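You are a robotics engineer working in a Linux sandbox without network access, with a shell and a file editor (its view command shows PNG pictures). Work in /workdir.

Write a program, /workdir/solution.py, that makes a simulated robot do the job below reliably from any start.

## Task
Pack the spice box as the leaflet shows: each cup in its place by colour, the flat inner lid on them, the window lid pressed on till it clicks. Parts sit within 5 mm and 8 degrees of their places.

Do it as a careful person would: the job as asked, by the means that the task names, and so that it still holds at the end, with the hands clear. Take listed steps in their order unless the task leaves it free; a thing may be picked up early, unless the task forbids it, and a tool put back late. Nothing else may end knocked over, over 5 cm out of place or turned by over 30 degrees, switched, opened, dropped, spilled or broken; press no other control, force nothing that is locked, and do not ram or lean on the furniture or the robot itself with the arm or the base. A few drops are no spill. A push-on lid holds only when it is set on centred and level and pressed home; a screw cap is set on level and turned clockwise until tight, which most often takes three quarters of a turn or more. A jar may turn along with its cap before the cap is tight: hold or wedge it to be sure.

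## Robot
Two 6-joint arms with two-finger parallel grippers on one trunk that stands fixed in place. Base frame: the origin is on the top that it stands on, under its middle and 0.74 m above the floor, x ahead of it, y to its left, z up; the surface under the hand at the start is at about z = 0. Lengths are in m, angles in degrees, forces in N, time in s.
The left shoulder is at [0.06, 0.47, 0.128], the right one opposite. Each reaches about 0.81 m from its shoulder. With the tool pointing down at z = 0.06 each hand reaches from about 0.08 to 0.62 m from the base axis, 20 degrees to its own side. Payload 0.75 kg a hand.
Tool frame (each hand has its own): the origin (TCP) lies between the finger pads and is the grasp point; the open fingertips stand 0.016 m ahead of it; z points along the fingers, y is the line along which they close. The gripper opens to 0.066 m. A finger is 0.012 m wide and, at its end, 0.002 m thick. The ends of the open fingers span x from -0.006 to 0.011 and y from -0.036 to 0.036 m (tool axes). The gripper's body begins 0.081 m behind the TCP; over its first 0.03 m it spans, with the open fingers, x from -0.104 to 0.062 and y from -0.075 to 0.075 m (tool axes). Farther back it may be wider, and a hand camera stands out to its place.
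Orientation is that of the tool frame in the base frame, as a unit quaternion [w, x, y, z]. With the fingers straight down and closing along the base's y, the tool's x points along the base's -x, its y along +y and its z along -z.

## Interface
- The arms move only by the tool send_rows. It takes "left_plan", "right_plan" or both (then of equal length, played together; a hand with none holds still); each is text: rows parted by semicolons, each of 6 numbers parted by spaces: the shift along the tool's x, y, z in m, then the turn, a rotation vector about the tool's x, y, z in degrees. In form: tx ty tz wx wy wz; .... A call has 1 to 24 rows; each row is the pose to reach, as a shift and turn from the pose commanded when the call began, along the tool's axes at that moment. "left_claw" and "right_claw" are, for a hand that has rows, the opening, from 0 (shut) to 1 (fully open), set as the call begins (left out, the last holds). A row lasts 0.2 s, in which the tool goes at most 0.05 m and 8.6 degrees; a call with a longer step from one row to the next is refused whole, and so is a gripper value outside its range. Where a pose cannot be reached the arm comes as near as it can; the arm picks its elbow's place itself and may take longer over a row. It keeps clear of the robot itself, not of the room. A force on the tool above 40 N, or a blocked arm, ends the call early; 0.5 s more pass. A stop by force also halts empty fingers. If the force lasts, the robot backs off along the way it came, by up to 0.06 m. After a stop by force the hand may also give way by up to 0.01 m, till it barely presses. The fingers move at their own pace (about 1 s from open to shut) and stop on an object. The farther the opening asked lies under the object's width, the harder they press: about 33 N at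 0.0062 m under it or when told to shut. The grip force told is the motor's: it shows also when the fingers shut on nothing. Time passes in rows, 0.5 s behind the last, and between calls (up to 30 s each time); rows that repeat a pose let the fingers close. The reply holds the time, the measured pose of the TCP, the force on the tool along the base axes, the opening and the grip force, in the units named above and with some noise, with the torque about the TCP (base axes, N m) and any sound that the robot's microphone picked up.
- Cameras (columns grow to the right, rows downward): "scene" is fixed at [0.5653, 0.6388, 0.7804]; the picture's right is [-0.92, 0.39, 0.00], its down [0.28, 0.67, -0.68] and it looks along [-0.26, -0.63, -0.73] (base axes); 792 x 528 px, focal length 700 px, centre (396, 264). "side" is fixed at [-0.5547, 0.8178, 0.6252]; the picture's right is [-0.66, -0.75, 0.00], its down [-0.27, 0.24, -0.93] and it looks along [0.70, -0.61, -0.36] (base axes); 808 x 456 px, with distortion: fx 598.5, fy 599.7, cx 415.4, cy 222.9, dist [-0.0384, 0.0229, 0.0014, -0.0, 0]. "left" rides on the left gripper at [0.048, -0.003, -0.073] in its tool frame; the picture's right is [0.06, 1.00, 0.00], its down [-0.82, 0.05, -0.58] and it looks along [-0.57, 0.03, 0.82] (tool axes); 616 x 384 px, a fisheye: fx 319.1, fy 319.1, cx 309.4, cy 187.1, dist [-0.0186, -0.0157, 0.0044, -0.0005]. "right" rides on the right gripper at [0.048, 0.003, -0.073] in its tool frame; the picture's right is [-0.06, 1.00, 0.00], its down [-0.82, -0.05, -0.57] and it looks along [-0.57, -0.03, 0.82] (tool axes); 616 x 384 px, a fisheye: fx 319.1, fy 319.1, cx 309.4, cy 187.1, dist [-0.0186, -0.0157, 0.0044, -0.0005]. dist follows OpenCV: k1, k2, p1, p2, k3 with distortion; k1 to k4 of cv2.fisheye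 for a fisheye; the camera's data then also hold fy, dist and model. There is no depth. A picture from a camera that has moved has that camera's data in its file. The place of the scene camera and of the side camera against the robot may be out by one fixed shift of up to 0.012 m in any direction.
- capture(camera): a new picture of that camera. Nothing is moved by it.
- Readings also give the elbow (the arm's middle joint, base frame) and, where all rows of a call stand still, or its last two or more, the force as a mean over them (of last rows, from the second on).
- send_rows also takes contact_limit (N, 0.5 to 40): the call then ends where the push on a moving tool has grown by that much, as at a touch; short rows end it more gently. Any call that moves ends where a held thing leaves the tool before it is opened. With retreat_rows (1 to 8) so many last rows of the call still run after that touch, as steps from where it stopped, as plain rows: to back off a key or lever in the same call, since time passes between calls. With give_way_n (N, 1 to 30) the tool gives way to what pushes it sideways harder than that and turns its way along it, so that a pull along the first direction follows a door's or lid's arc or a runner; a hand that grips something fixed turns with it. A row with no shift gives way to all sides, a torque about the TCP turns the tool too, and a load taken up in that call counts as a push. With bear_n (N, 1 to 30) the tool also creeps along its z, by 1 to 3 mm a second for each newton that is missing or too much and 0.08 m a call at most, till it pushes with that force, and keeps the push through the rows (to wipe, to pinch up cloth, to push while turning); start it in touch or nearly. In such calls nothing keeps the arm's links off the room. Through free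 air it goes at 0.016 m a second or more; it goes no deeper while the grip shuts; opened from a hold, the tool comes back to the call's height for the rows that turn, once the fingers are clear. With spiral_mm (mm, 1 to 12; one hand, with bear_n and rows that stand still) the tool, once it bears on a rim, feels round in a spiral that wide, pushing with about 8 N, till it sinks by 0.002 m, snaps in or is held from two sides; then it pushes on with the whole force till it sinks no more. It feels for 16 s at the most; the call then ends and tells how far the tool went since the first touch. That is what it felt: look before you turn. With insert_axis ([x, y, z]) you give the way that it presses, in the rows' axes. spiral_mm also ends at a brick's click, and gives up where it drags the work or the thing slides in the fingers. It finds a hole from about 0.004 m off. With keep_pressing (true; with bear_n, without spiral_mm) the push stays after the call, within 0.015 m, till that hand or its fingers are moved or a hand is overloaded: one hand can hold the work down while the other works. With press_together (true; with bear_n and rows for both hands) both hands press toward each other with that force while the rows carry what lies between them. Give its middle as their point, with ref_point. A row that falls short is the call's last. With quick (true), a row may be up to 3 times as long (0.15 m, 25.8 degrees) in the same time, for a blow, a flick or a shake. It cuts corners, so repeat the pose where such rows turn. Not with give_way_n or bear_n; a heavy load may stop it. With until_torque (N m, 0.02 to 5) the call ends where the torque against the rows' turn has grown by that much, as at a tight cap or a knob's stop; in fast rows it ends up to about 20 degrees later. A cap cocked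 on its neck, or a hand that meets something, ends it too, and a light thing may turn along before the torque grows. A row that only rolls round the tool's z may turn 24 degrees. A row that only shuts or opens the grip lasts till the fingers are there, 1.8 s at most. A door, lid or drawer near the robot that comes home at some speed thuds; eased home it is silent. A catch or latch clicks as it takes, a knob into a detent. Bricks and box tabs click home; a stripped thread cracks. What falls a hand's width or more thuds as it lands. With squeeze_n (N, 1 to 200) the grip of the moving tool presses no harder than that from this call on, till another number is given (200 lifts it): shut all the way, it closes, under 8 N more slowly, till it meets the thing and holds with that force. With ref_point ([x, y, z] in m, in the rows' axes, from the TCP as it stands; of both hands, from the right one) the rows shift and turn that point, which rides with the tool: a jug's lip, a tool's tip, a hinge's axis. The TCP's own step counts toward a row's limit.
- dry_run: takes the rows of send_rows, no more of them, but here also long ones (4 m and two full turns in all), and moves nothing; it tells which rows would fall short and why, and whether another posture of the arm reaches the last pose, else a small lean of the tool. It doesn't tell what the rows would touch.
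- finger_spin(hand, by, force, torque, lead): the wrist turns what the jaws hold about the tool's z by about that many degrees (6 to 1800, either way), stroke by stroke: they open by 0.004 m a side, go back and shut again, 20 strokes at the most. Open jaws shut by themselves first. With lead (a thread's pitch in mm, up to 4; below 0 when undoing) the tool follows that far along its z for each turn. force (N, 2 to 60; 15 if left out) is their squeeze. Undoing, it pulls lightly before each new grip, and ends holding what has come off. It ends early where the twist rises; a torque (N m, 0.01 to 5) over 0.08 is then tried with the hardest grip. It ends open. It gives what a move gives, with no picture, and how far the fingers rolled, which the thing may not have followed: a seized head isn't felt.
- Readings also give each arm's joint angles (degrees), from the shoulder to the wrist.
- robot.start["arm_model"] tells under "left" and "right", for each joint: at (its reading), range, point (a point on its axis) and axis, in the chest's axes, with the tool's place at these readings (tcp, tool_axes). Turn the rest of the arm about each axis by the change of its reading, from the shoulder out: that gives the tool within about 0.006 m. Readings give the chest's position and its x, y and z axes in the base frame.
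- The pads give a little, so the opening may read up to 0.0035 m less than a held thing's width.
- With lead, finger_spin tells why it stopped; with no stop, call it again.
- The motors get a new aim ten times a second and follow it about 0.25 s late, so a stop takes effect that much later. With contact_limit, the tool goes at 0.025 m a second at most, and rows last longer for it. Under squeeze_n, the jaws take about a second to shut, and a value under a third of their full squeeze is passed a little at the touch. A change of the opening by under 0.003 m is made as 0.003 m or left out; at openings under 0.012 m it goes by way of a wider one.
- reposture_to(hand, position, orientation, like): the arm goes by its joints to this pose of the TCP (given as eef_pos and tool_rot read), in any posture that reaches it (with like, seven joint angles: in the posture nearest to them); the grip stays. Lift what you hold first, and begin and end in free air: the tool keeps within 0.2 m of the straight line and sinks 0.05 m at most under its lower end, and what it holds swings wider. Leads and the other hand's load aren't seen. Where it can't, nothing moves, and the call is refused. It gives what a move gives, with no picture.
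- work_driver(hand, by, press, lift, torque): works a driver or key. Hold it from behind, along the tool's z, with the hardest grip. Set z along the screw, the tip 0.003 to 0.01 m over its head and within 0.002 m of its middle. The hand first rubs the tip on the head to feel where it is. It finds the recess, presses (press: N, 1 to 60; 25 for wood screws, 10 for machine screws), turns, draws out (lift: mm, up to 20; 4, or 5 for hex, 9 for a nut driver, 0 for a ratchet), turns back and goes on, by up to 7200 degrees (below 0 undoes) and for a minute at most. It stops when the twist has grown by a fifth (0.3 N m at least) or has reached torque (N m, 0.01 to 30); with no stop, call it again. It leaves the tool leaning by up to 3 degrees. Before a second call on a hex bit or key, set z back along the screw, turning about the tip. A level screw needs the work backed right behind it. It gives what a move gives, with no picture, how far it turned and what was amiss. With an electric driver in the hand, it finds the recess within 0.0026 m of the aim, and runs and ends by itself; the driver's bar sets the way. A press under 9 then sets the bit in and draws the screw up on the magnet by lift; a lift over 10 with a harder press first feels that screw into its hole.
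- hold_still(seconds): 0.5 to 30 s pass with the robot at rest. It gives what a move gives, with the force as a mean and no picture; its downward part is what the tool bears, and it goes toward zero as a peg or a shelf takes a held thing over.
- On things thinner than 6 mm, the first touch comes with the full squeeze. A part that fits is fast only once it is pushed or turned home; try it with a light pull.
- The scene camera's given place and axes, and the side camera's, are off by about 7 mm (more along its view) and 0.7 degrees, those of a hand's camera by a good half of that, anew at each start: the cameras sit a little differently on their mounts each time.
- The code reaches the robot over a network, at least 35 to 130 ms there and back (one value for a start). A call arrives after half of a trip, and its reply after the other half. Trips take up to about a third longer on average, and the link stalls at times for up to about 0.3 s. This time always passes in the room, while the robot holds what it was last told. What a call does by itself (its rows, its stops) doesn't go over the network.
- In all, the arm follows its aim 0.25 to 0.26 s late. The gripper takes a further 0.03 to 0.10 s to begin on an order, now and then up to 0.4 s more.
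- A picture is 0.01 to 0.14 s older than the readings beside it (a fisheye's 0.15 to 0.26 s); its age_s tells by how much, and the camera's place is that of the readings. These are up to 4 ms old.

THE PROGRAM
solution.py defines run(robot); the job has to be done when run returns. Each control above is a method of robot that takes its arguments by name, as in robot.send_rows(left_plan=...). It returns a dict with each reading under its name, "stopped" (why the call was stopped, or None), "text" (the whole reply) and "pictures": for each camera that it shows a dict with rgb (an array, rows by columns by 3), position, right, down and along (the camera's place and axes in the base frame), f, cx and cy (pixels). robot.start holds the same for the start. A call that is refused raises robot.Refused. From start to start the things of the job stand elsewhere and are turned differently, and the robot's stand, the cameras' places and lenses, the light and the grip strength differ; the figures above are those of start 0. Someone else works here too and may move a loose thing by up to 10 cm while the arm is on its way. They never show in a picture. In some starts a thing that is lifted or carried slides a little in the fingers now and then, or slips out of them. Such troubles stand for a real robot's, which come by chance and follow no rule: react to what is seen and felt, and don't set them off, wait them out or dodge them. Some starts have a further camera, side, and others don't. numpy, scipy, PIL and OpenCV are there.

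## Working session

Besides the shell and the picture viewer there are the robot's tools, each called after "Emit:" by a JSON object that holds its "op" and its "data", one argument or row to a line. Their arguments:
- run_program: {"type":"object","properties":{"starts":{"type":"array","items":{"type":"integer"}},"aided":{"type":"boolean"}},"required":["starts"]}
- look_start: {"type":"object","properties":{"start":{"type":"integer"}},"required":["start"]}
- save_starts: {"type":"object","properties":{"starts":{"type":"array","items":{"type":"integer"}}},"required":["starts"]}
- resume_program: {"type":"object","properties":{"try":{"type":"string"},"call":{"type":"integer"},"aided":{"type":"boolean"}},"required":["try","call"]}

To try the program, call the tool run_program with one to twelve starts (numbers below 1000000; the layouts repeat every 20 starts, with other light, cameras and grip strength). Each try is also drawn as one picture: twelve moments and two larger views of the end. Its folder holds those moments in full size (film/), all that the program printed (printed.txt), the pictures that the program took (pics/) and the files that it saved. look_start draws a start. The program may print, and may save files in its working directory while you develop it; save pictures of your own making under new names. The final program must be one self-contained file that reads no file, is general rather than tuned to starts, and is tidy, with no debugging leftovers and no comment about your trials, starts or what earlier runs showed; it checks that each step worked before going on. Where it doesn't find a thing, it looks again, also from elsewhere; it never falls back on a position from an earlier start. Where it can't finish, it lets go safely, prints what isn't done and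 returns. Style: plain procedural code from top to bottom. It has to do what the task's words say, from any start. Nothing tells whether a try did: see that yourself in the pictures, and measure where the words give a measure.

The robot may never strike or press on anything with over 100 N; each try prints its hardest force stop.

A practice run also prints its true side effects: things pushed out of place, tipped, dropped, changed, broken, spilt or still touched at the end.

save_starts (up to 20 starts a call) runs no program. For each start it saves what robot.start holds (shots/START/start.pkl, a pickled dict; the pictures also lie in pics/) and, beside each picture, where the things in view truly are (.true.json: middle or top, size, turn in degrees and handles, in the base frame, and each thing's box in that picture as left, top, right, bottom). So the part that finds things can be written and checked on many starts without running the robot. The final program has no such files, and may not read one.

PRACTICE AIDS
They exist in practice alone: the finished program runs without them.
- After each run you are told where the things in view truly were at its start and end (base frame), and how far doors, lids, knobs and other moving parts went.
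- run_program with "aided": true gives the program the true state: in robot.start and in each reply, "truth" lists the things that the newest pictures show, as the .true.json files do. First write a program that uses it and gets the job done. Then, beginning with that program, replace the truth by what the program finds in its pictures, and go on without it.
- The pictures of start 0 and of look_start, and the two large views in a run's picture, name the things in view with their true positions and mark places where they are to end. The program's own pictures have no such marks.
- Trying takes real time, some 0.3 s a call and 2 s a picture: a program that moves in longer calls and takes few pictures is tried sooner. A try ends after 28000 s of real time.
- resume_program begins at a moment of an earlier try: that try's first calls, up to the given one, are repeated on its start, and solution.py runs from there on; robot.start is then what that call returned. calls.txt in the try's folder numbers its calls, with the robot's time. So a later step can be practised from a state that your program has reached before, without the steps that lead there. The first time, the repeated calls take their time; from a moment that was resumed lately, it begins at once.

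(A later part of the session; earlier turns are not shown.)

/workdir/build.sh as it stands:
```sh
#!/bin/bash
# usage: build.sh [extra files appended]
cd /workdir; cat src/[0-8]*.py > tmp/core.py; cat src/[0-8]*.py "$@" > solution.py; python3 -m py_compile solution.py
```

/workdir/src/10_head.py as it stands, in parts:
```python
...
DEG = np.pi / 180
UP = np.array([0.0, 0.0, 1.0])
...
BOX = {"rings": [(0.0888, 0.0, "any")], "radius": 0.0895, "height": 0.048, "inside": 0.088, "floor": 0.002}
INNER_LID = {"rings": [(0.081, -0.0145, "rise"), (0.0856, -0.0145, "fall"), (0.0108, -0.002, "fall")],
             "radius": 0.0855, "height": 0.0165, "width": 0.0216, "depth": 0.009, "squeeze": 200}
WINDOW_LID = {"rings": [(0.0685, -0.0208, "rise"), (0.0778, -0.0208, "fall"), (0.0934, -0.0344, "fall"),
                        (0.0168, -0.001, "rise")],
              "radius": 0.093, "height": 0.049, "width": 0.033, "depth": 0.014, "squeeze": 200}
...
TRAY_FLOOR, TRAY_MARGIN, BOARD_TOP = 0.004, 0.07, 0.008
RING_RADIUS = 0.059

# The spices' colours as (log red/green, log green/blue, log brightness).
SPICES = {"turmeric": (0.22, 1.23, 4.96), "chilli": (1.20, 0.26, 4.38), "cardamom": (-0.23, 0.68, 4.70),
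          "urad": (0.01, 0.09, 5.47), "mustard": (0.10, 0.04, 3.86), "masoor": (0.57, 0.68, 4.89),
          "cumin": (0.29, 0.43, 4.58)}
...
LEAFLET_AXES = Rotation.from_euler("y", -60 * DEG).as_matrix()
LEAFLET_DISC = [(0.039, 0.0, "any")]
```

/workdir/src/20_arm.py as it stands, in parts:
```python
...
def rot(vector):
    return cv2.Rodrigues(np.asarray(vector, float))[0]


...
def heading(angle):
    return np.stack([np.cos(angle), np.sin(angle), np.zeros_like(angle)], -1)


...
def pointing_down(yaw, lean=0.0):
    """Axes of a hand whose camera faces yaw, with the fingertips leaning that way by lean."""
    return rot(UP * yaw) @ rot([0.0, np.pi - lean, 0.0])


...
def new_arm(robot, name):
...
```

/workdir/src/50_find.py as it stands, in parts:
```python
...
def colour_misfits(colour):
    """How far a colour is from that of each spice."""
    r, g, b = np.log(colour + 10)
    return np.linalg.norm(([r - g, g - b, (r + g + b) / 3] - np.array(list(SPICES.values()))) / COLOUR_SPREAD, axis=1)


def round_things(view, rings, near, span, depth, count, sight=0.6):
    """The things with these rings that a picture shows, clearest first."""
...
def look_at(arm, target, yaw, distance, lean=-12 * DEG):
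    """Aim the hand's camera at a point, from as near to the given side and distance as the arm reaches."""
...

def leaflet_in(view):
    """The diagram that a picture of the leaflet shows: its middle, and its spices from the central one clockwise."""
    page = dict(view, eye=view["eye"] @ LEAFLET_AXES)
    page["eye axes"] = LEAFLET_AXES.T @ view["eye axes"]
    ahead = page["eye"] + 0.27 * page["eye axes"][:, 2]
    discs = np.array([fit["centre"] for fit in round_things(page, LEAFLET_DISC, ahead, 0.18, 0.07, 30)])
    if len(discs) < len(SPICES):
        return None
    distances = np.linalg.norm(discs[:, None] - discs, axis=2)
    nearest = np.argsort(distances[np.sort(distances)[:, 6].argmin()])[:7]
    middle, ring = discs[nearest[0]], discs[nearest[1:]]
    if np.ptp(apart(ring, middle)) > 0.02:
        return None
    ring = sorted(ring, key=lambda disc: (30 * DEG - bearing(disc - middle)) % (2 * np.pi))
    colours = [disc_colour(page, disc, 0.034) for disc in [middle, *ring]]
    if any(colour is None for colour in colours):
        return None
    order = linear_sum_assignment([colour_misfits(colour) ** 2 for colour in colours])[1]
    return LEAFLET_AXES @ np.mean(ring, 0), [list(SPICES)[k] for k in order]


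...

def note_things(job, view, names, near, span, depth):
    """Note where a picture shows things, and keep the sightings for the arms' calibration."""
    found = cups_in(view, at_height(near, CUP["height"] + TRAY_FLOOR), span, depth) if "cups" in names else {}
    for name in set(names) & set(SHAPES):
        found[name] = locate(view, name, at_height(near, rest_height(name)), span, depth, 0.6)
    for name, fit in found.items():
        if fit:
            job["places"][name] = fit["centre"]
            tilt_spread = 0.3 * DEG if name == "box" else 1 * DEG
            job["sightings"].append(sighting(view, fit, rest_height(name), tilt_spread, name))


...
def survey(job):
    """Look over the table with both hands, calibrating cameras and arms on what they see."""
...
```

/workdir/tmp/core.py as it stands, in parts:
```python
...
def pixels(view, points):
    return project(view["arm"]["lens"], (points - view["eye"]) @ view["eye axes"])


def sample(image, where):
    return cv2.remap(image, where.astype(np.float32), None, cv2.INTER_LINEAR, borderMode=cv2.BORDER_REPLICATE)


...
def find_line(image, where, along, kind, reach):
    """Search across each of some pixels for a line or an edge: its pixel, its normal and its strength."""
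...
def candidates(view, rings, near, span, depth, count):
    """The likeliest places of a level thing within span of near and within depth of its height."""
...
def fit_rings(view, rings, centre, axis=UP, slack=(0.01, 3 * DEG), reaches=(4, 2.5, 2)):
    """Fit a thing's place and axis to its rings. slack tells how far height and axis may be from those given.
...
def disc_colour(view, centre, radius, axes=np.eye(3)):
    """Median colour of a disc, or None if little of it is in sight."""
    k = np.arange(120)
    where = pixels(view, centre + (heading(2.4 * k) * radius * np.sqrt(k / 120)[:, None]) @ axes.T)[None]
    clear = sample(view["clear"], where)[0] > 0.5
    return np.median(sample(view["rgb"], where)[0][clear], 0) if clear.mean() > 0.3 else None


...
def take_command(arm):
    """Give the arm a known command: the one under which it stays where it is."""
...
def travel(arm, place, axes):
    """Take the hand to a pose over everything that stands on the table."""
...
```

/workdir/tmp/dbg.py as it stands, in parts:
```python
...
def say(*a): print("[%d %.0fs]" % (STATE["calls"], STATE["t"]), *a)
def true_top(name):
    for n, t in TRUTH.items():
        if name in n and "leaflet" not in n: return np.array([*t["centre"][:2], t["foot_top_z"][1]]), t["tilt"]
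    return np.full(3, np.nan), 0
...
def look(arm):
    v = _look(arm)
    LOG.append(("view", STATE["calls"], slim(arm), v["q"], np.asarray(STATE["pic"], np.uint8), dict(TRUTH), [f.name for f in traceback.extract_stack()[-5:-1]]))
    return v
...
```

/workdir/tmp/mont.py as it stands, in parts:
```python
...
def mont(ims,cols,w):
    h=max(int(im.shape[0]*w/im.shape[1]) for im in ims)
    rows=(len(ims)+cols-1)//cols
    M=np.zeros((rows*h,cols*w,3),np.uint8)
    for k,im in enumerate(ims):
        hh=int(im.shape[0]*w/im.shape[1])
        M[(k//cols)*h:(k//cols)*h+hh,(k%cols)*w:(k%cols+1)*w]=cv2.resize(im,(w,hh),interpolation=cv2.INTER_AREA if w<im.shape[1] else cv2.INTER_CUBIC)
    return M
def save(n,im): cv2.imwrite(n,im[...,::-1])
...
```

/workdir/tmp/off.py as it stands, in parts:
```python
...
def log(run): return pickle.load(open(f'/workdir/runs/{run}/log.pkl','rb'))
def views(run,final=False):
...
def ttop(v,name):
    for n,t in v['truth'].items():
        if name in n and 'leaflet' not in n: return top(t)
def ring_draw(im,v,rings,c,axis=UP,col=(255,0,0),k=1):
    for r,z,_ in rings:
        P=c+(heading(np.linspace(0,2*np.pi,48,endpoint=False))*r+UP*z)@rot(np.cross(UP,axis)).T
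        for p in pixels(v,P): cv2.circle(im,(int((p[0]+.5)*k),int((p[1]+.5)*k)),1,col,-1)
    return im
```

View /workdir/tmp/l.png

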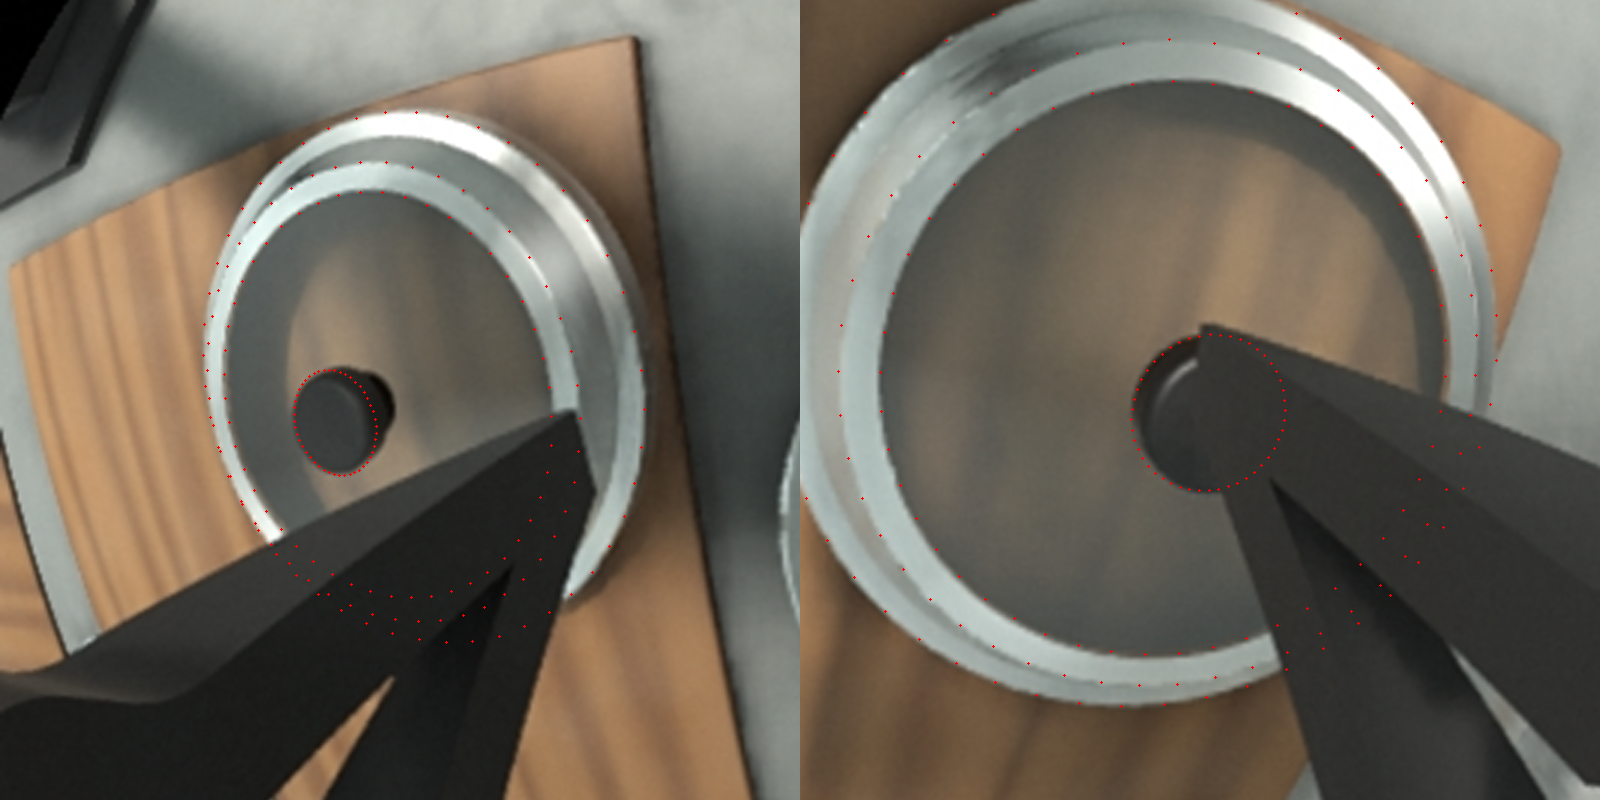

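```bash
cd /workdir/tmp; cat > a.py <<'E'
from off import *
A=views('006_start0',True)[4:8]+views('006_start2',True)[4:5]
for view in A:
    page = dict(view, eye=view["eye"] @ LEAFLET_AXES); page["eye axes"] = LEAFLET_AXES.T @ view["eye axes"]
    ahead = page["eye"] + 0.28 * page["eye axes"][:, 2]
    for rings in ([(.13,0,'rise')],):
      for f in round_things(page,rings,ahead,.15,.08,4,.4):
        c=f['centre']; print(LEAFLET_AXES@c,(f['axis']/DEG)[:2].round(1),round(f['match'],2),round(f['sight'],2))
        R=rot(np.cross(UP,f['axis']))
        for k in range(7):
            p=c+R@heading(-(k-1)*np.pi/3)*.084*(k>0); g=fit_rings(page,[(.039,0,'any')],p,f['axis'],slack=(.01,.001)); col=disc_colour(page,p,.034,R)
            if col is None: print(None); continue
            r,g_,b=np.log(col+10); print('   ',((g['centre']-p)*1e3).round(1),np.round([r-g_,g_-b,(r+g_+b)/3],2),colour_misfits(col).round(1)) if view is A[1] or view is A[4] else 0
E
python3 a.py; cd ..; python3 - <<'E'
s=open('src/50_find.py').read()
a=s.index('def leaflet_in'); b=s.index('def note_things')
s=s[:a]+'''def diagram_in(view, near):
    """The leaflet's diagram in a picture: its middle, and its spices, first the central one, then clockwise."""
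    page = {**view, "eye": view["eye"] @ LEAFLET_AXES, "eye axes": LEAFLET_AXES.T @ view["eye axes"]}
    for fit in round_things(page, DIAGRAM_OUTLINE, near @ LEAFLET_AXES, 0.15, 0.08, 4, 0.4):
        axes = rot(np.cross(UP, fit["axis"]))
        colours = [disc_colour(page, fit["centre"] + axes @ spot * DIAGRAM_PITCH, 0.4 * DIAGRAM_PITCH, axes)
                   for spot in PATTERN]
        if all(colour is not None for colour in colours):
            misfits = np.array([colour_misfits(colour) for colour in colours])
            discs, spices = linear_sum_assignment(misfits ** 2)
            if misfits[discs, spices].max() < 7:
                return LEAFLET_AXES @ fit["centre"], [list(SPICES)[k] for k in spices]
    return None


def read_leaflet(job):
    for y, distance in ((0.16, 0.32), (0.08, 0.32), (0.24, 0.32), (0.16, 0.36), (0.0, 0.36)):
        near = np.array([0.55, y, 0.12])
        found = diagram_in(look_at(job["left"], near, 0.0, distance, 15 * DEG), near)
        if found:
            job["leaflet"], job["order"] = found
            return
    raise RuntimeError("the leaflet could not be read")


'''+s[b:]
open('src/50_find.py','w').write(s)
s=open('src/10_head.py').read()
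s=s.replace('LEAFLET_DISC = [(0.039, 0.0, "any")]','DIAGRAM_OUTLINE, DIAGRAM_PITCH = [(0.13, 0.0, "rise")], 0.084')
s=s.replace('RING_RADIUS = 0.059\n','''# The places in the box, in steps of PITCH: the middle one, then clockwise from the far side.
PATTERN = np.array([[0, 0, 0]] + [[np.cos(k * np.pi / 3), -np.sin(k * np.pi / 3), 0] for k in range(6)])
PITCH = 0.059
''')
open('src/10_head.py','w').write(s)
E
cat > tmp/exp3.py <<'E'


def run(robot):
    job = {"left": new_arm(robot, "left"), "right": new_arm(robot, "right"), "places": {}, "sightings": []}
    for h in ("left","right"): take_command(job[h])
    survey(job); R=job["right"]
    say(job["order"], job["leaflet"], len(job["sightings"]))
    for n in ("box","window lid","inner lid"):
        t=true_top(n)[0]
        for y,d,l in ((0,.25,-12),(60,.2,15),(-60,.2,15)): look_at(R,t,y*DEG,d,l*DEG)
        for yaw in (0,90):
            for h in (.14,.07,.035,.012):
                travel(R,t+UP*h,pointing_down(yaw*DEG)); look(R)
E
./build.sh tmp/exp3.py tmp/dbg.py
```

```text
[0.58898025 0.13538608 0.12448842] [-0.4  1.3] 1.0 0.77
[0.58788486 0.13637763 0.12476098] [0.5 2.3] 1.0 0.77
    [-0.   0.4 -2.5] [0.19 1.01 5.07] [ 2.5 19.   8.1 10.8 12.2  7.3  7. ]
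    [-0.  -1.8 -1.4] [1.02 0.13 4.65] [18.1  3.6 21.7 17.2 15.7  9.7 12.6]
    [-1.9 -0.6 -0.8] [-0.25  0.65  4.98] [10.1 24.7  1.4  7.9 10.3 13.6  9.5]
    [-0.5  2.1  8.2] [-0.01  0.01  5.57] [14.4 21.1  9.2  1.1  8.  12.6  8.2]
    [ 0.   2.2 -1.6] [0.02 0.01 4.27] [14.3 19.9  8.8  5.5  2.3 12.2  6.7]
    [ 1.9  0.8 -0.9] [0.5  0.58 5.  ] [ 8.6 12.6 12.2 10.  10.3  1.7  4.3]
    [ 1.6 -1.2 -0.6] [0.27 0.35 4.67] [ 9.9 15.6  9.1  6.3  5.8  6.3  1. ]
[0.58856608 0.13636536 0.12486538] [0.2 2.1] 1.0 0.74
None
None
[0.58920262 0.13504791 0.1251821 ] [0.6 1.3] 1.0 0.71
[0.54427002 0.15815985 0.12517373] [0.5 0.2] 1.0 0.69
    [-0.5  0.2 -8.2] [0.18 0.98 5.13] [ 2.9 19.1  7.9 10.4 12.   7.4  6.9]
    [ 1.6  0.2 -7. ] [1.03 0.16 4.72] [18.1  3.4 21.8 17.4 16.1  9.7 12.7]
    [ 0.6 -1.4 -5.8] [-0.22  0.68  5.02] [ 9.6 24.3  1.5  7.9 10.4 13.2  9.2]
    [2.2 2.2 7.9] [-0.    0.02  5.57] [14.2 20.9  9.2  0.9  7.9 12.4  8. ]
    [-1.6 -0.2 -4.6] [0.06 0.03 4.27] [14.  19.3  8.9  5.5  2.  11.6  6.1]
    [-1.4  1.4 -5.1] [0.51 0.56 5.01] [ 8.9 12.3 12.5 10.1 10.4  1.7  4.4]
    [ 0.1  1.4 -4.4] [0.3  0.38 4.72] [ 9.6 15.2  9.4  6.7  6.4  5.7  0.9]
```

Emit:
{"op": "run_program", "data": {
  "starts": [0,5],
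  "aided": true
}}

```text
start 0: the program ran to its end; ended at 157 s after 94 calls; force stops 0; side effects: none; picture: runs/007_start0/film.png
truly, at the start (base frame, m): spice box middle [0.348, -0.064, 0.024], turned -91.0 degrees; turmeric cup middle [0.27, 0.101, 0.022], turned 89.0 degrees; chilli powder cup middle [0.35, 0.242, 0.022], turned 89.0 degrees; cardamom cup middle [0.423, 0.098, 0.022], turned 89.0 degrees; urad dal cup middle [0.272, 0.196, 0.022], turned 89.0 degrees; mustard seed cup middle [0.427, 0.288, 0.022], turned 89.0 degrees; masoor dal cup middle [0.348, 0.146, 0.022], turned 89.0 degrees; cumin cup middle [0.27, 0.309, 0.022], turned -167.0 degrees; flat inner lid middle [0.498, -0.465, 0.016], turned 94.0 degrees; window lid middle [0.364, -0.314, 0.033], turned 94.0 degrees; spice cup tray middle [0.347, 0.194, 0.006], turned -91.0 degrees; lid board middle [0.427, -0.386, 0.004], turned -86.0 degrees; spice box leaflet middle [0.615, 0.075, 0.133], turned -92.0 degrees; blue napkin middle [0.342, 0.469, 0.014], its own corners [[0.364, 0.5, 0.001], [0.417, 0.448, 0.002], [0.39, 0.417, 0.009], [0.25, 0.551, 0.001]], 33% lying open
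truly, at the end (base frame, m): spice box middle [0.348, -0.064, 0.024], turned -91.0 degrees; turmeric cup middle [0.27, 0.101, 0.022], turned 89.0 degrees; chilli powder cup middle [0.35, 0.242, 0.022], turned 89.0 degrees; cardamom cup middle [0.423, 0.098, 0.022], turned 89.0 degrees; urad dal cup middle [0.272, 0.196, 0.022], turned 89.0 degrees; mustard seed cup middle [0.427, 0.288, 0.022], turned 89.0 degrees; masoor dal cup middle [0.348, 0.146, 0.022], turned 89.0 degrees; cumin cup middle [0.27, 0.309, 0.022], turned -167.0 degrees; flat inner lid middle [0.498, -0.465, 0.016], turned 94.0 degrees; window lid middle [0.364, -0.314, 0.033], turned 94.0 degrees; lid board middle [0.427, -0.386, 0.004], turned -86.0 degrees; spice cup tray middle [0.347, 0.194, 0.006], turned -91.0 degrees; blue napkin middle [0.342, 0.469, 0.014], its own corners [[0.364, 0.5, 0.001], [0.417, 0.448, 0.002], [0.39, 0.417, 0.009], [0.25, 0.551, 0.001]], 33% lying open; folded teal t-shirt middle [0.165, -0.715, 0.01], turned -91.0 degrees; folded red t-shirt middle [0.162, -0.719, 0.031], turned -89.0 degrees
[12 18s]   see l box [ 0.3571 -0.0553  0.0392] d [  27.1 -105.3   -8.8] m0.93 s1.00 tilt [-1.4 -2.8] err [ 9.1  8.7 -8.8] 0
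[12 18s]   see l box [ 0.3554 -0.0555  0.0375] d [  25.4 -155.5  -10.5] m0.87 s0.61 tilt [-1.1 -3.3] err [  7.4   8.5 -10.5] 0
[12 18s]   see l box [ 0.3467 -0.0728  0.0466] d [  16.7 -122.8   -1.4] m0.95 s1.00 tilt [0.1 0. ] err [-1.3 -8.8 -1.4] 0
[12 18s]   see l box [ 0.3464 -0.072   0.0471] d [  16.4 -172.    -0.9] m0.88 s0.61 tilt [ 0.5 -0.5] err [-1.6 -8.  -0.9] 0
[21 44s]   see r box [ 0.3513 -0.061   0.0458] d [21.3  9.  -2.2] m0.97 s0.90 tilt [-0.6 -0.6] err [ 3.3  3.  -2.2] 0
[21 44s]   see r box [ 0.3503 -0.0592  0.0459] d [ 50.3 -79.2  -2.1] m0.99 s0.79 tilt [-0.8 -0.8] err [ 2.3  4.8 -2.1] 0
[21 44s]   MISS r box [0.3   0.04  0.048] (array([ 0.348, -0.064,  0.048]), 0)
[21 44s]   see r box [ 0.3479 -0.069   0.047 ] d [17.9  1.  -1. ] m0.96 s0.90 tilt [0.2 0. ] err [-0.1 -5.  -1. ] 0
[21 44s]   see r box [ 0.3484 -0.0688  0.047 ] d [ 48.4 -88.8  -1. ] m0.99 s0.79 tilt [0.2 0. ] err [ 0.4 -4.8 -1. ] 0
[21 44s]   MISS r box [0.3   0.04  0.048] (array([ 0.348, -0.064,  0.048]), 0)
[22 55s] ['turmeric', 'chilli', 'cardamom', 'urad', 'mustard', 'masoor', 'cumin'] [0.5881 0.1358 0.1249] 30
[94 157s] cpu 19 pictures 41

start 5: the program ran to its end; ended at 169 s after 97 calls; force stops 0; side effects: none; picture: runs/007_start5/film.png
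truly, at the start (base frame, m): spice box middle [0.305, -0.121, 0.024], turned -5.0 degrees; turmeric cup middle [0.234, 0.066, 0.022], turned 89.0 degrees; chilli powder cup middle [0.314, 0.207, 0.022], turned 89.0 degrees; cardamom cup middle [0.391, 0.047, 0.022], turned -170.0 degrees; urad dal cup middle [0.218, 0.164, 0.022], turned -63.0 degrees; mustard seed cup middle [0.391, 0.253, 0.022], turned 89.0 degrees; masoor dal cup middle [0.312, 0.111, 0.022], turned 89.0 degrees; cumin cup middle [0.228, 0.247, 0.022], turned 177.0 degrees; flat inner lid middle [0.376, -0.589, 0.016], turned 171.0 degrees; window lid middle [0.336, -0.368, 0.033], turned -177.0 degrees; spice cup tray middle [0.311, 0.159, 0.006], turned -91.0 degrees; spice box leaflet middle [0.572, 0.021, 0.133], turned -90.0 degrees; lid board middle [0.355, -0.439, 0.004], turned -93.0 degrees; blue napkin middle [0.292, 0.419, 0.014], its own corners [[0.314, 0.45, 0.001], [0.368, 0.398, 0.002], [0.34, 0.367, 0.009], [0.2, 0.501, 0.001]], 33% lying open
truly, at the end (base frame, m): spice box middle [0.305, -0.121, 0.024], turned -5.0 degrees; turmeric cup middle [0.234, 0.066, 0.022], turned 89.0 degrees; chilli powder cup middle [0.314, 0.207, 0.022], turned 89.0 degrees; cardamom cup middle [0.391, 0.047, 0.022], turned -170.0 degrees; urad dal cup middle [0.218, 0.164, 0.022], turned -63.0 degrees; mustard seed cup middle [0.391, 0.253, 0.022], turned 89.0 degrees; masoor dal cup middle [0.312, 0.111, 0.022], turned 89.0 degrees; cumin cup middle [0.228, 0.247, 0.022], turned 177.0 degrees; flat inner lid middle [0.376, -0.589, 0.016], turned 171.0 degrees; window lid middle [0.336, -0.368, 0.033], turned -177.0 degrees; lid board middle [0.355, -0.439, 0.004], turned -93.0 degrees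; spice cup tray middle [0.311, 0.159, 0.006], turned -91.0 degrees; blue napkin middle [0.292, 0.419, 0.014], its own corners [[0.314, 0.45, 0.001], [0.368, 0.398, 0.002], [0.34, 0.367, 0.009], [0.2, 0.501, 0.001]], 33% lying open; folded teal t-shirt middle [0.115, -0.765, 0.01], turned -91.0 degrees; folded red t-shirt middle [0.112, -0.769, 0.031], turned -89.0 degrees; spice box leaflet middle [0.572, 0.021, 0.133], turned -90.0 degrees
[12 19s]   see l box [ 0.3004 -0.116   0.0399] d [ -29.6 -166.    -8.1] m0.97 s1.00 tilt [ 1.  -1.6] err [-4.6  5.  -8.1] 0
[12 19s]   MISS l box [0.33  0.1   0.048] (array([ 0.305, -0.121,  0.048]), 0)
[12 19s]   see l box [ 0.3071 -0.1247  0.0467] d [ -22.9 -174.7   -1.3] m0.97 s1.00 tilt [ 0.2 -0.2] err [ 2.1 -3.7 -1.3] 0
[12 19s]   MISS l box [0.33  0.1   0.048] (array([ 0.305, -0.121,  0.048]), 0)
[23 49s]   see r box [ 0.3061 -0.1154  0.044 ] d [-23.9 -45.4  -4. ] m0.84 s0.84 tilt [-0.4 -0.6] err [ 1.1  5.6 -4. ] 0
[23 49s]   MISS r box [0.3   0.02  0.048] (array([ 0.305, -0.121,  0.048]), 0)
[23 49s]   MISS r box [0.3   0.04  0.048] (array([ 0.305, -0.121,  0.048]), 0)
[23 49s]   see r box [ 0.3081 -0.1233  0.0465] d [-21.9 -53.3  -1.5] m0.83 s0.85 tilt [-0.1  0.4] err [ 3.1 -2.3 -1.5] 0
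[23 49s]   MISS r box [0.3   0.02  0.048] (array([ 0.305, -0.121,  0.048]), 0)
[23 49s]   MISS r box [0.3   0.04  0.048] (array([ 0.305, -0.121,  0.048]), 0)
[24 60s] ['turmeric', 'chilli', 'cardamom', 'urad', 'mustard', 'masoor', 'cumin'] [0.546  0.0909 0.1253] 29
[97 168s] cpu 20 pictures 42
```

```bash
cd /workdir
cd tmp; python3 -c "
from off import *
A=views('007_start0',True); B=views('007_start5',True)
print(len(A),len(B))
a=A[-33:]
save('l.png',mont([v['raw'] for v in [A[7],B[7],B[8],a[4],a[6],a[10],a[15],a[16],a[17],a[26],a[27],a[28]]],3,500))"
```

```text
41 42
```

View /workdir/tmp/l.png

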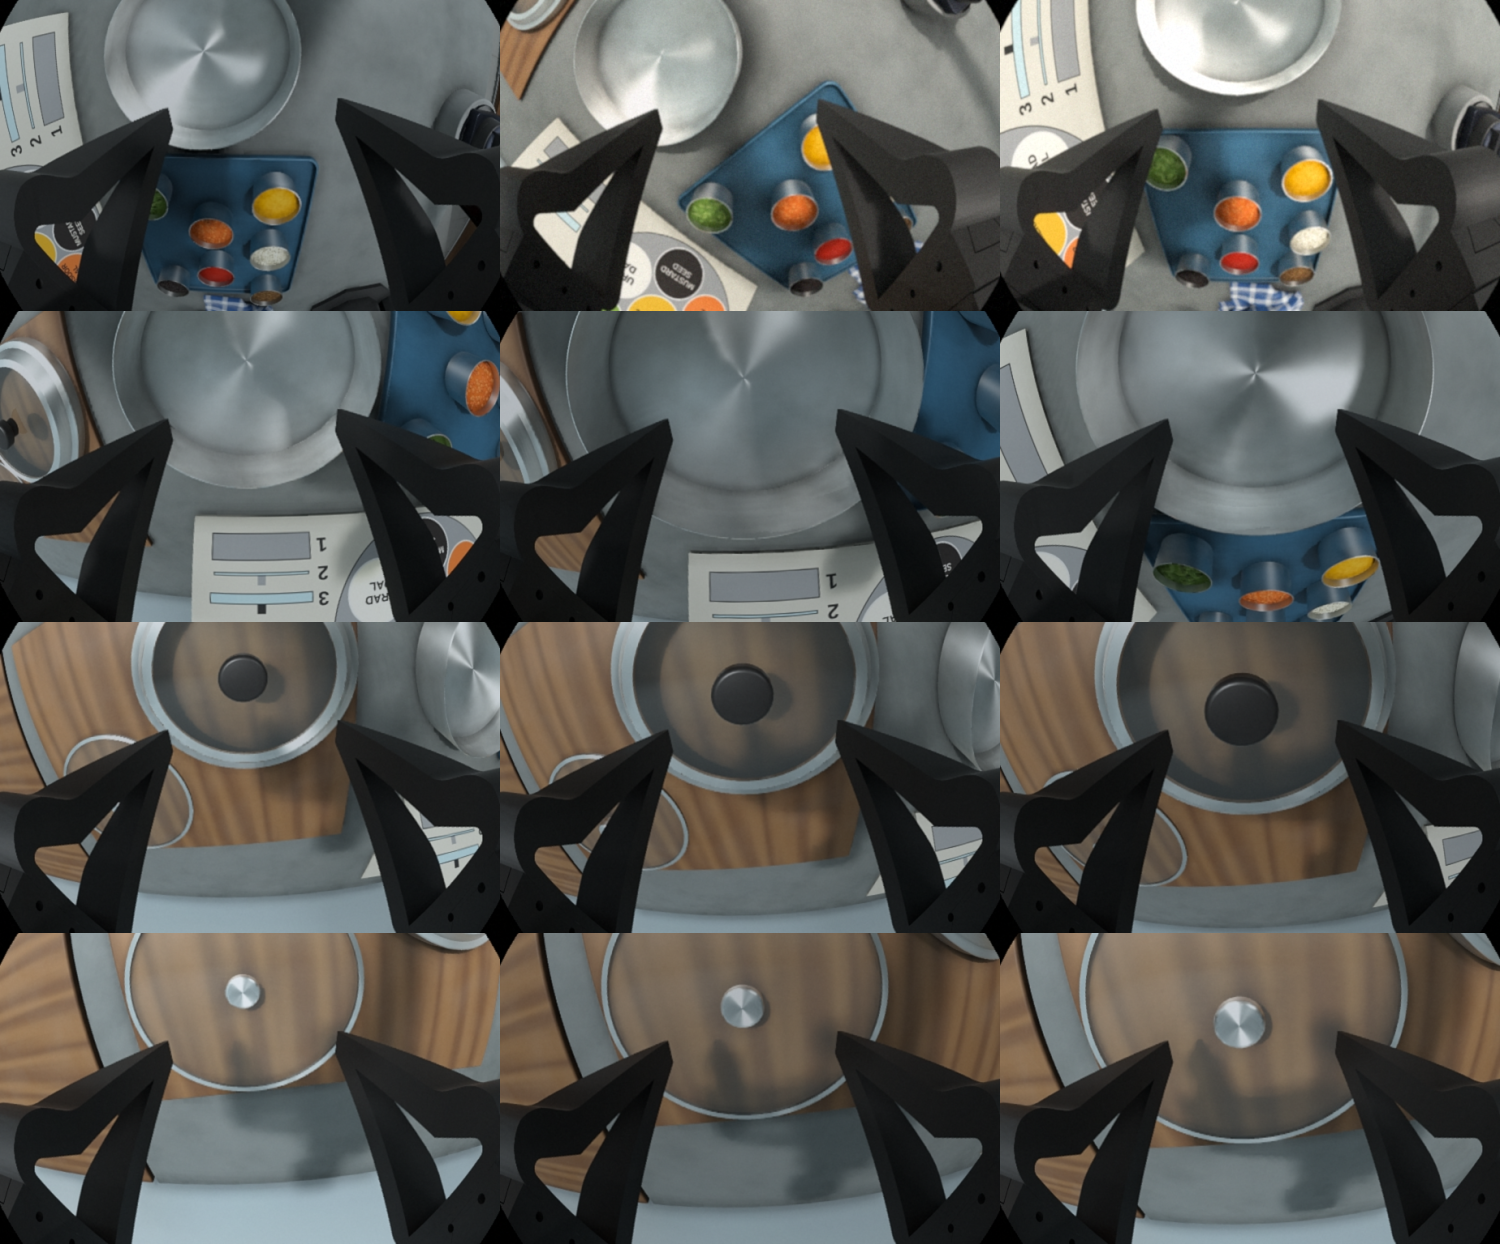

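```bash
cd /workdir/tmp; cat > shape2.py <<'E'
from off import *
from scipy.sparse import lil_matrix
R={'box':[(.0888,0,'any'),(.0862,-.0444,'dark')],'window lid':WINDOW_LID['rings'],'inner lid':INNER_LID['rings']}
runs=[views(r,True)[-33:] for r in('007_start0','007_start5')]
for it in range(2):
  for j,(n,rings) in enumerate(R.items()):
    O=[]
    for ri,V in enumerate(runs):
        for k,v in enumerate(V[11*j:11*j+11]):
            t=ttop(v,n); fs=[fit_rings(v,rings,c,slack=(.01,3*DEG)) for c in candidates(v,rings,t,.02,.008,3)]
            if not fs: print(n,ri,k,'none'); continue
            f=max(fs,key=lambda f:f['match'])
            if it and ri==0: print(n,ri,k,((f['centre']-t)*1e3).round(1),(f['axis'][:2]/DEG).round(1),round(f['match'],2),round(f['sight'],2))
            if f['match']<.5: continue
            a=np.linspace(0,2*np.pi,120,endpoint=False); U=rot(np.cross(UP,f['axis'])); E=[]
            for r,z,kind in rings:
                P=f['centre']+(heading(a)*r+UP*z)@U.T; w=pixels(v,P); fo,nr,st=find_line(v['steel'],w,pixels(v,P+1e-4*heading(a-np.pi/2))-w,kind,3)
                ok=(sample(v['clear'],w[None])[0]>.99); g=ok&(st>1.5); E.append((a[g],fo[g],nr[g],ok.sum()))
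            O.append((ri,0 if k<3 else 1+(k>6),v,t,E))
    nr_=len(rings)
    def res(x,split=False):
        out=[];S=[[] for _ in rings]
        for i,(ri,grp,v,t,E) in enumerate(O):
            d=x[2*nr_+6+5*i:][:5]; c=t+x[2*nr_+3*ri:][:3]+d[:3]; U=rot([d[3],d[4],0])
            for m,(a,fo,nr,_) in enumerate(E):
                e=((pixels(v,c+(heading(a)*x[2*m]+UP*x[2*m+1])@U.T)-fo)*nr).sum(1); out.append(e); S[m].append(e)
            out.append(d/np.array([.002,.002,.001,.02,.02])/(1 if grp else 2))
        if split: return [np.concatenate(s) for s in S]
        return np.concatenate(out+[x[[2*nr_+2,2*nr_+5]]/.002])
    x0=np.r_[np.array([r[:2] for r in rings]).ravel(),np.zeros(6+5*len(O))]
    x=least_squares(res,x0,x_scale=1e-3,loss='soft_l1',f_scale=.4,max_nfev=15).x
    R[n]=[(round(float(x[2*m]),5),round(float(x[2*m+1]),4),rings[m][2]) for m in range(nr_)]
    print('==',n,R[n],(x[2*nr_:][:6]*1e3).round(1),[(round(float((abs(s)<.8).sum()/sum(o[4][m][3] for o in O)),2),round(float(np.median(abs(s))),2)) for m,s in enumerate(res(x,True))])
for v in (views('007_start0',True)[7],*views('007_start5',True)[7:9]):
    t=ttop(v,'box'); f=fit_rings(v,BOX['rings'],candidates(v,BOX['rings'],t,.22,.008,6)[0]); print(f['centre']-t,f['match'],f['sight'])
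E
time python3 shape2.py
```

```text
== box [(0.088, 0.0005, 'any'), (0.08516, -0.043, 'dark')] [-1.5 -4.4  0.3  1.3 -1.8  0.3] [(0.88, 0.22), (0.65, 0.41)]
== window lid [(0.06766, -0.0215, 'rise'), (0.07606, -0.0218, 'fall'), (0.09128, -0.0348, 'fall'), (0.01605, -0.0013, 'rise')] [-3.4 -4.5 -0.3 -1.8 -2.   0.3] [(0.96, 0.23), (0.83, 0.23), (0.9, 0.16), (0.76, 0.33)]
== inner lid [(0.08117, -0.0121, 'rise'), (0.08569, -0.0122, 'fall'), (0.01075, 0.0004, 'fall')] [-4.4 -5.3 -0.2 -2.9 -2.2  0.2] [(0.98, 0.16), (0.99, 0.17), (0.85, 0.24)]
box 0 0 [-1.5 -5.1  0.6] [0.1 0.3] 0.74 0.88
box 0 1 [-0.9 -4.2  0.3] [-0.1 -0. ] 0.63 0.8
box 0 2 [-1.5 -5.1  1.1] [-0.5  0.1] 0.5 0.87
box 0 3 [-1.1 -4.8 -0. ] [0.6 0.5] 1.0 0.65
box 0 4 [-1.7 -4.1  0.3] [0.  0.8] 0.89 0.57
box 0 5 [-1.4 -4.   0.3] [0.2 0.6] 0.85 0.53
box 0 6 [-1.9 -3.5  0.4] [-0.2  0.8] 0.9 0.5
box 0 7 [-0.9 -3.8 -0.2] [0.1 0.8] 0.98 0.64
box 0 8 [-0.7 -3.5  0.2] [0.1 0.8] 0.97 0.57
box 0 9 [-1.1 -3.2  0.2] [0.1 1. ] 0.98 0.53
box 0 10 [-0.6 -2.9  0.5] [0.2 1. ] 0.96 0.5
== box [(0.08769, 0.0014, 'any'), (0.0849, -0.0421, 'dark')] [-1.3 -4.1 -0.1  1.7 -1.5  0.1] [(0.94, 0.19), (0.67, 0.33)]
window lid 0 0 [-4.1 -5.   0.8] [-0.4  0.3] 0.95 0.95
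window lid 0 1 [-3.  -4.4 -0.2] [-0.4 -0.1] 0.72 0.88
window lid 0 2 [-3.8 -4.1  0.3] [-0.2  0.6] 0.76 0.86
window lid 0 3 [-4.1 -5.  -0.3] [-0.4  0.3] 0.99 0.69
window lid 0 4 [-3.7 -4.4 -0.4] [-0.4  0.2] 0.97 0.67
window lid 0 5 [-3.8 -4.6 -0.3] [-0.3  0.3] 0.87 0.6
window lid 0 6 [-3.6 -4.2 -0.2] [-0.3  0.2] 0.78 0.58
window lid 0 7 [-3.  -4.4 -0.3] [-0.2 -0.1] 0.99 0.69
window lid 0 8 [-2.9 -4.6 -0.6] [-0.2 -0.1] 0.89 0.66
window lid 0 9 [-2.8 -4.1 -0.4] [-0.3 -0.2] 0.81 0.6
window lid 0 10 [-3.  -4.1 -0.4] [-0.1 -0.1] 0.74 0.58
== window lid [(0.06766, -0.0213, 'rise'), (0.07603, -0.0217, 'fall'), (0.09127, -0.0348, 'fall'), (0.01595, -0.0011, 'rise')] [-3.4 -4.5 -0.4 -1.6 -1.9  0.4] [(0.95, 0.2), (0.78, 0.24), (0.89, 0.16), (0.78, 0.31)]
inner lid 0 0 [-4.7 -5.4  0.3] [-0.1  0. ] 0.97 0.91
inner lid 0 1 [-4.2 -4.9 -0. ] [-0.1 -0.2] 0.99 0.87
inner lid 0 2 [-5.3 -5.1  0.1] [0.1 0.4] 1.0 0.89
inner lid 0 3 [-5.2 -5.6 -0.1] [-0.2 -0. ] 1.0 0.7
inner lid 0 4 [-5.  -5.4 -0.5] [-0.3  0. ] 0.95 0.62
inner lid 0 5 [-4.5 -5.5 -0.3] [-0.2  0. ] 0.94 0.58
inner lid 0 6 [-4.8 -5.  -0.3] [-0.1  0. ] 0.94 0.57
inner lid 0 7 [-3.9 -5.1 -0.1] [-0.  -0.4] 1.0 0.69
inner lid 0 8 [-3.8 -5.1 -0.5] [ 0.  -0.4] 0.96 0.62
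inner lid 0 9 [-3.6 -5.4 -0.4] [ 0.1 -0.4] 0.95 0.58
inner lid 0 10 [-3.6 -5.2 -0.3] [ 0.1 -0.3] 0.97 0.56
== inner lid [(0.08117, -0.0121, 'rise'), (0.08569, -0.0122, 'fall'), (0.01074, 0.0004, 'fall')] [-4.4 -5.3 -0.2 -2.9 -2.2  0.2] [(0.98, 0.14), (0.99, 0.14), (0.86, 0.24)]
[-0.00024763 -0.00492267 -0.00137022] 1.0 0.5984251968503937
[ 0.0004145 -0.0020342  0.0002765] 0.7702702702702703 0.5826771653543307
[ 0.00227766 -0.00131219 -0.00052068] 1.0 0.49606299212598426
real	3m45.698s
user	3m59.605s
sys	0m2.735s
```

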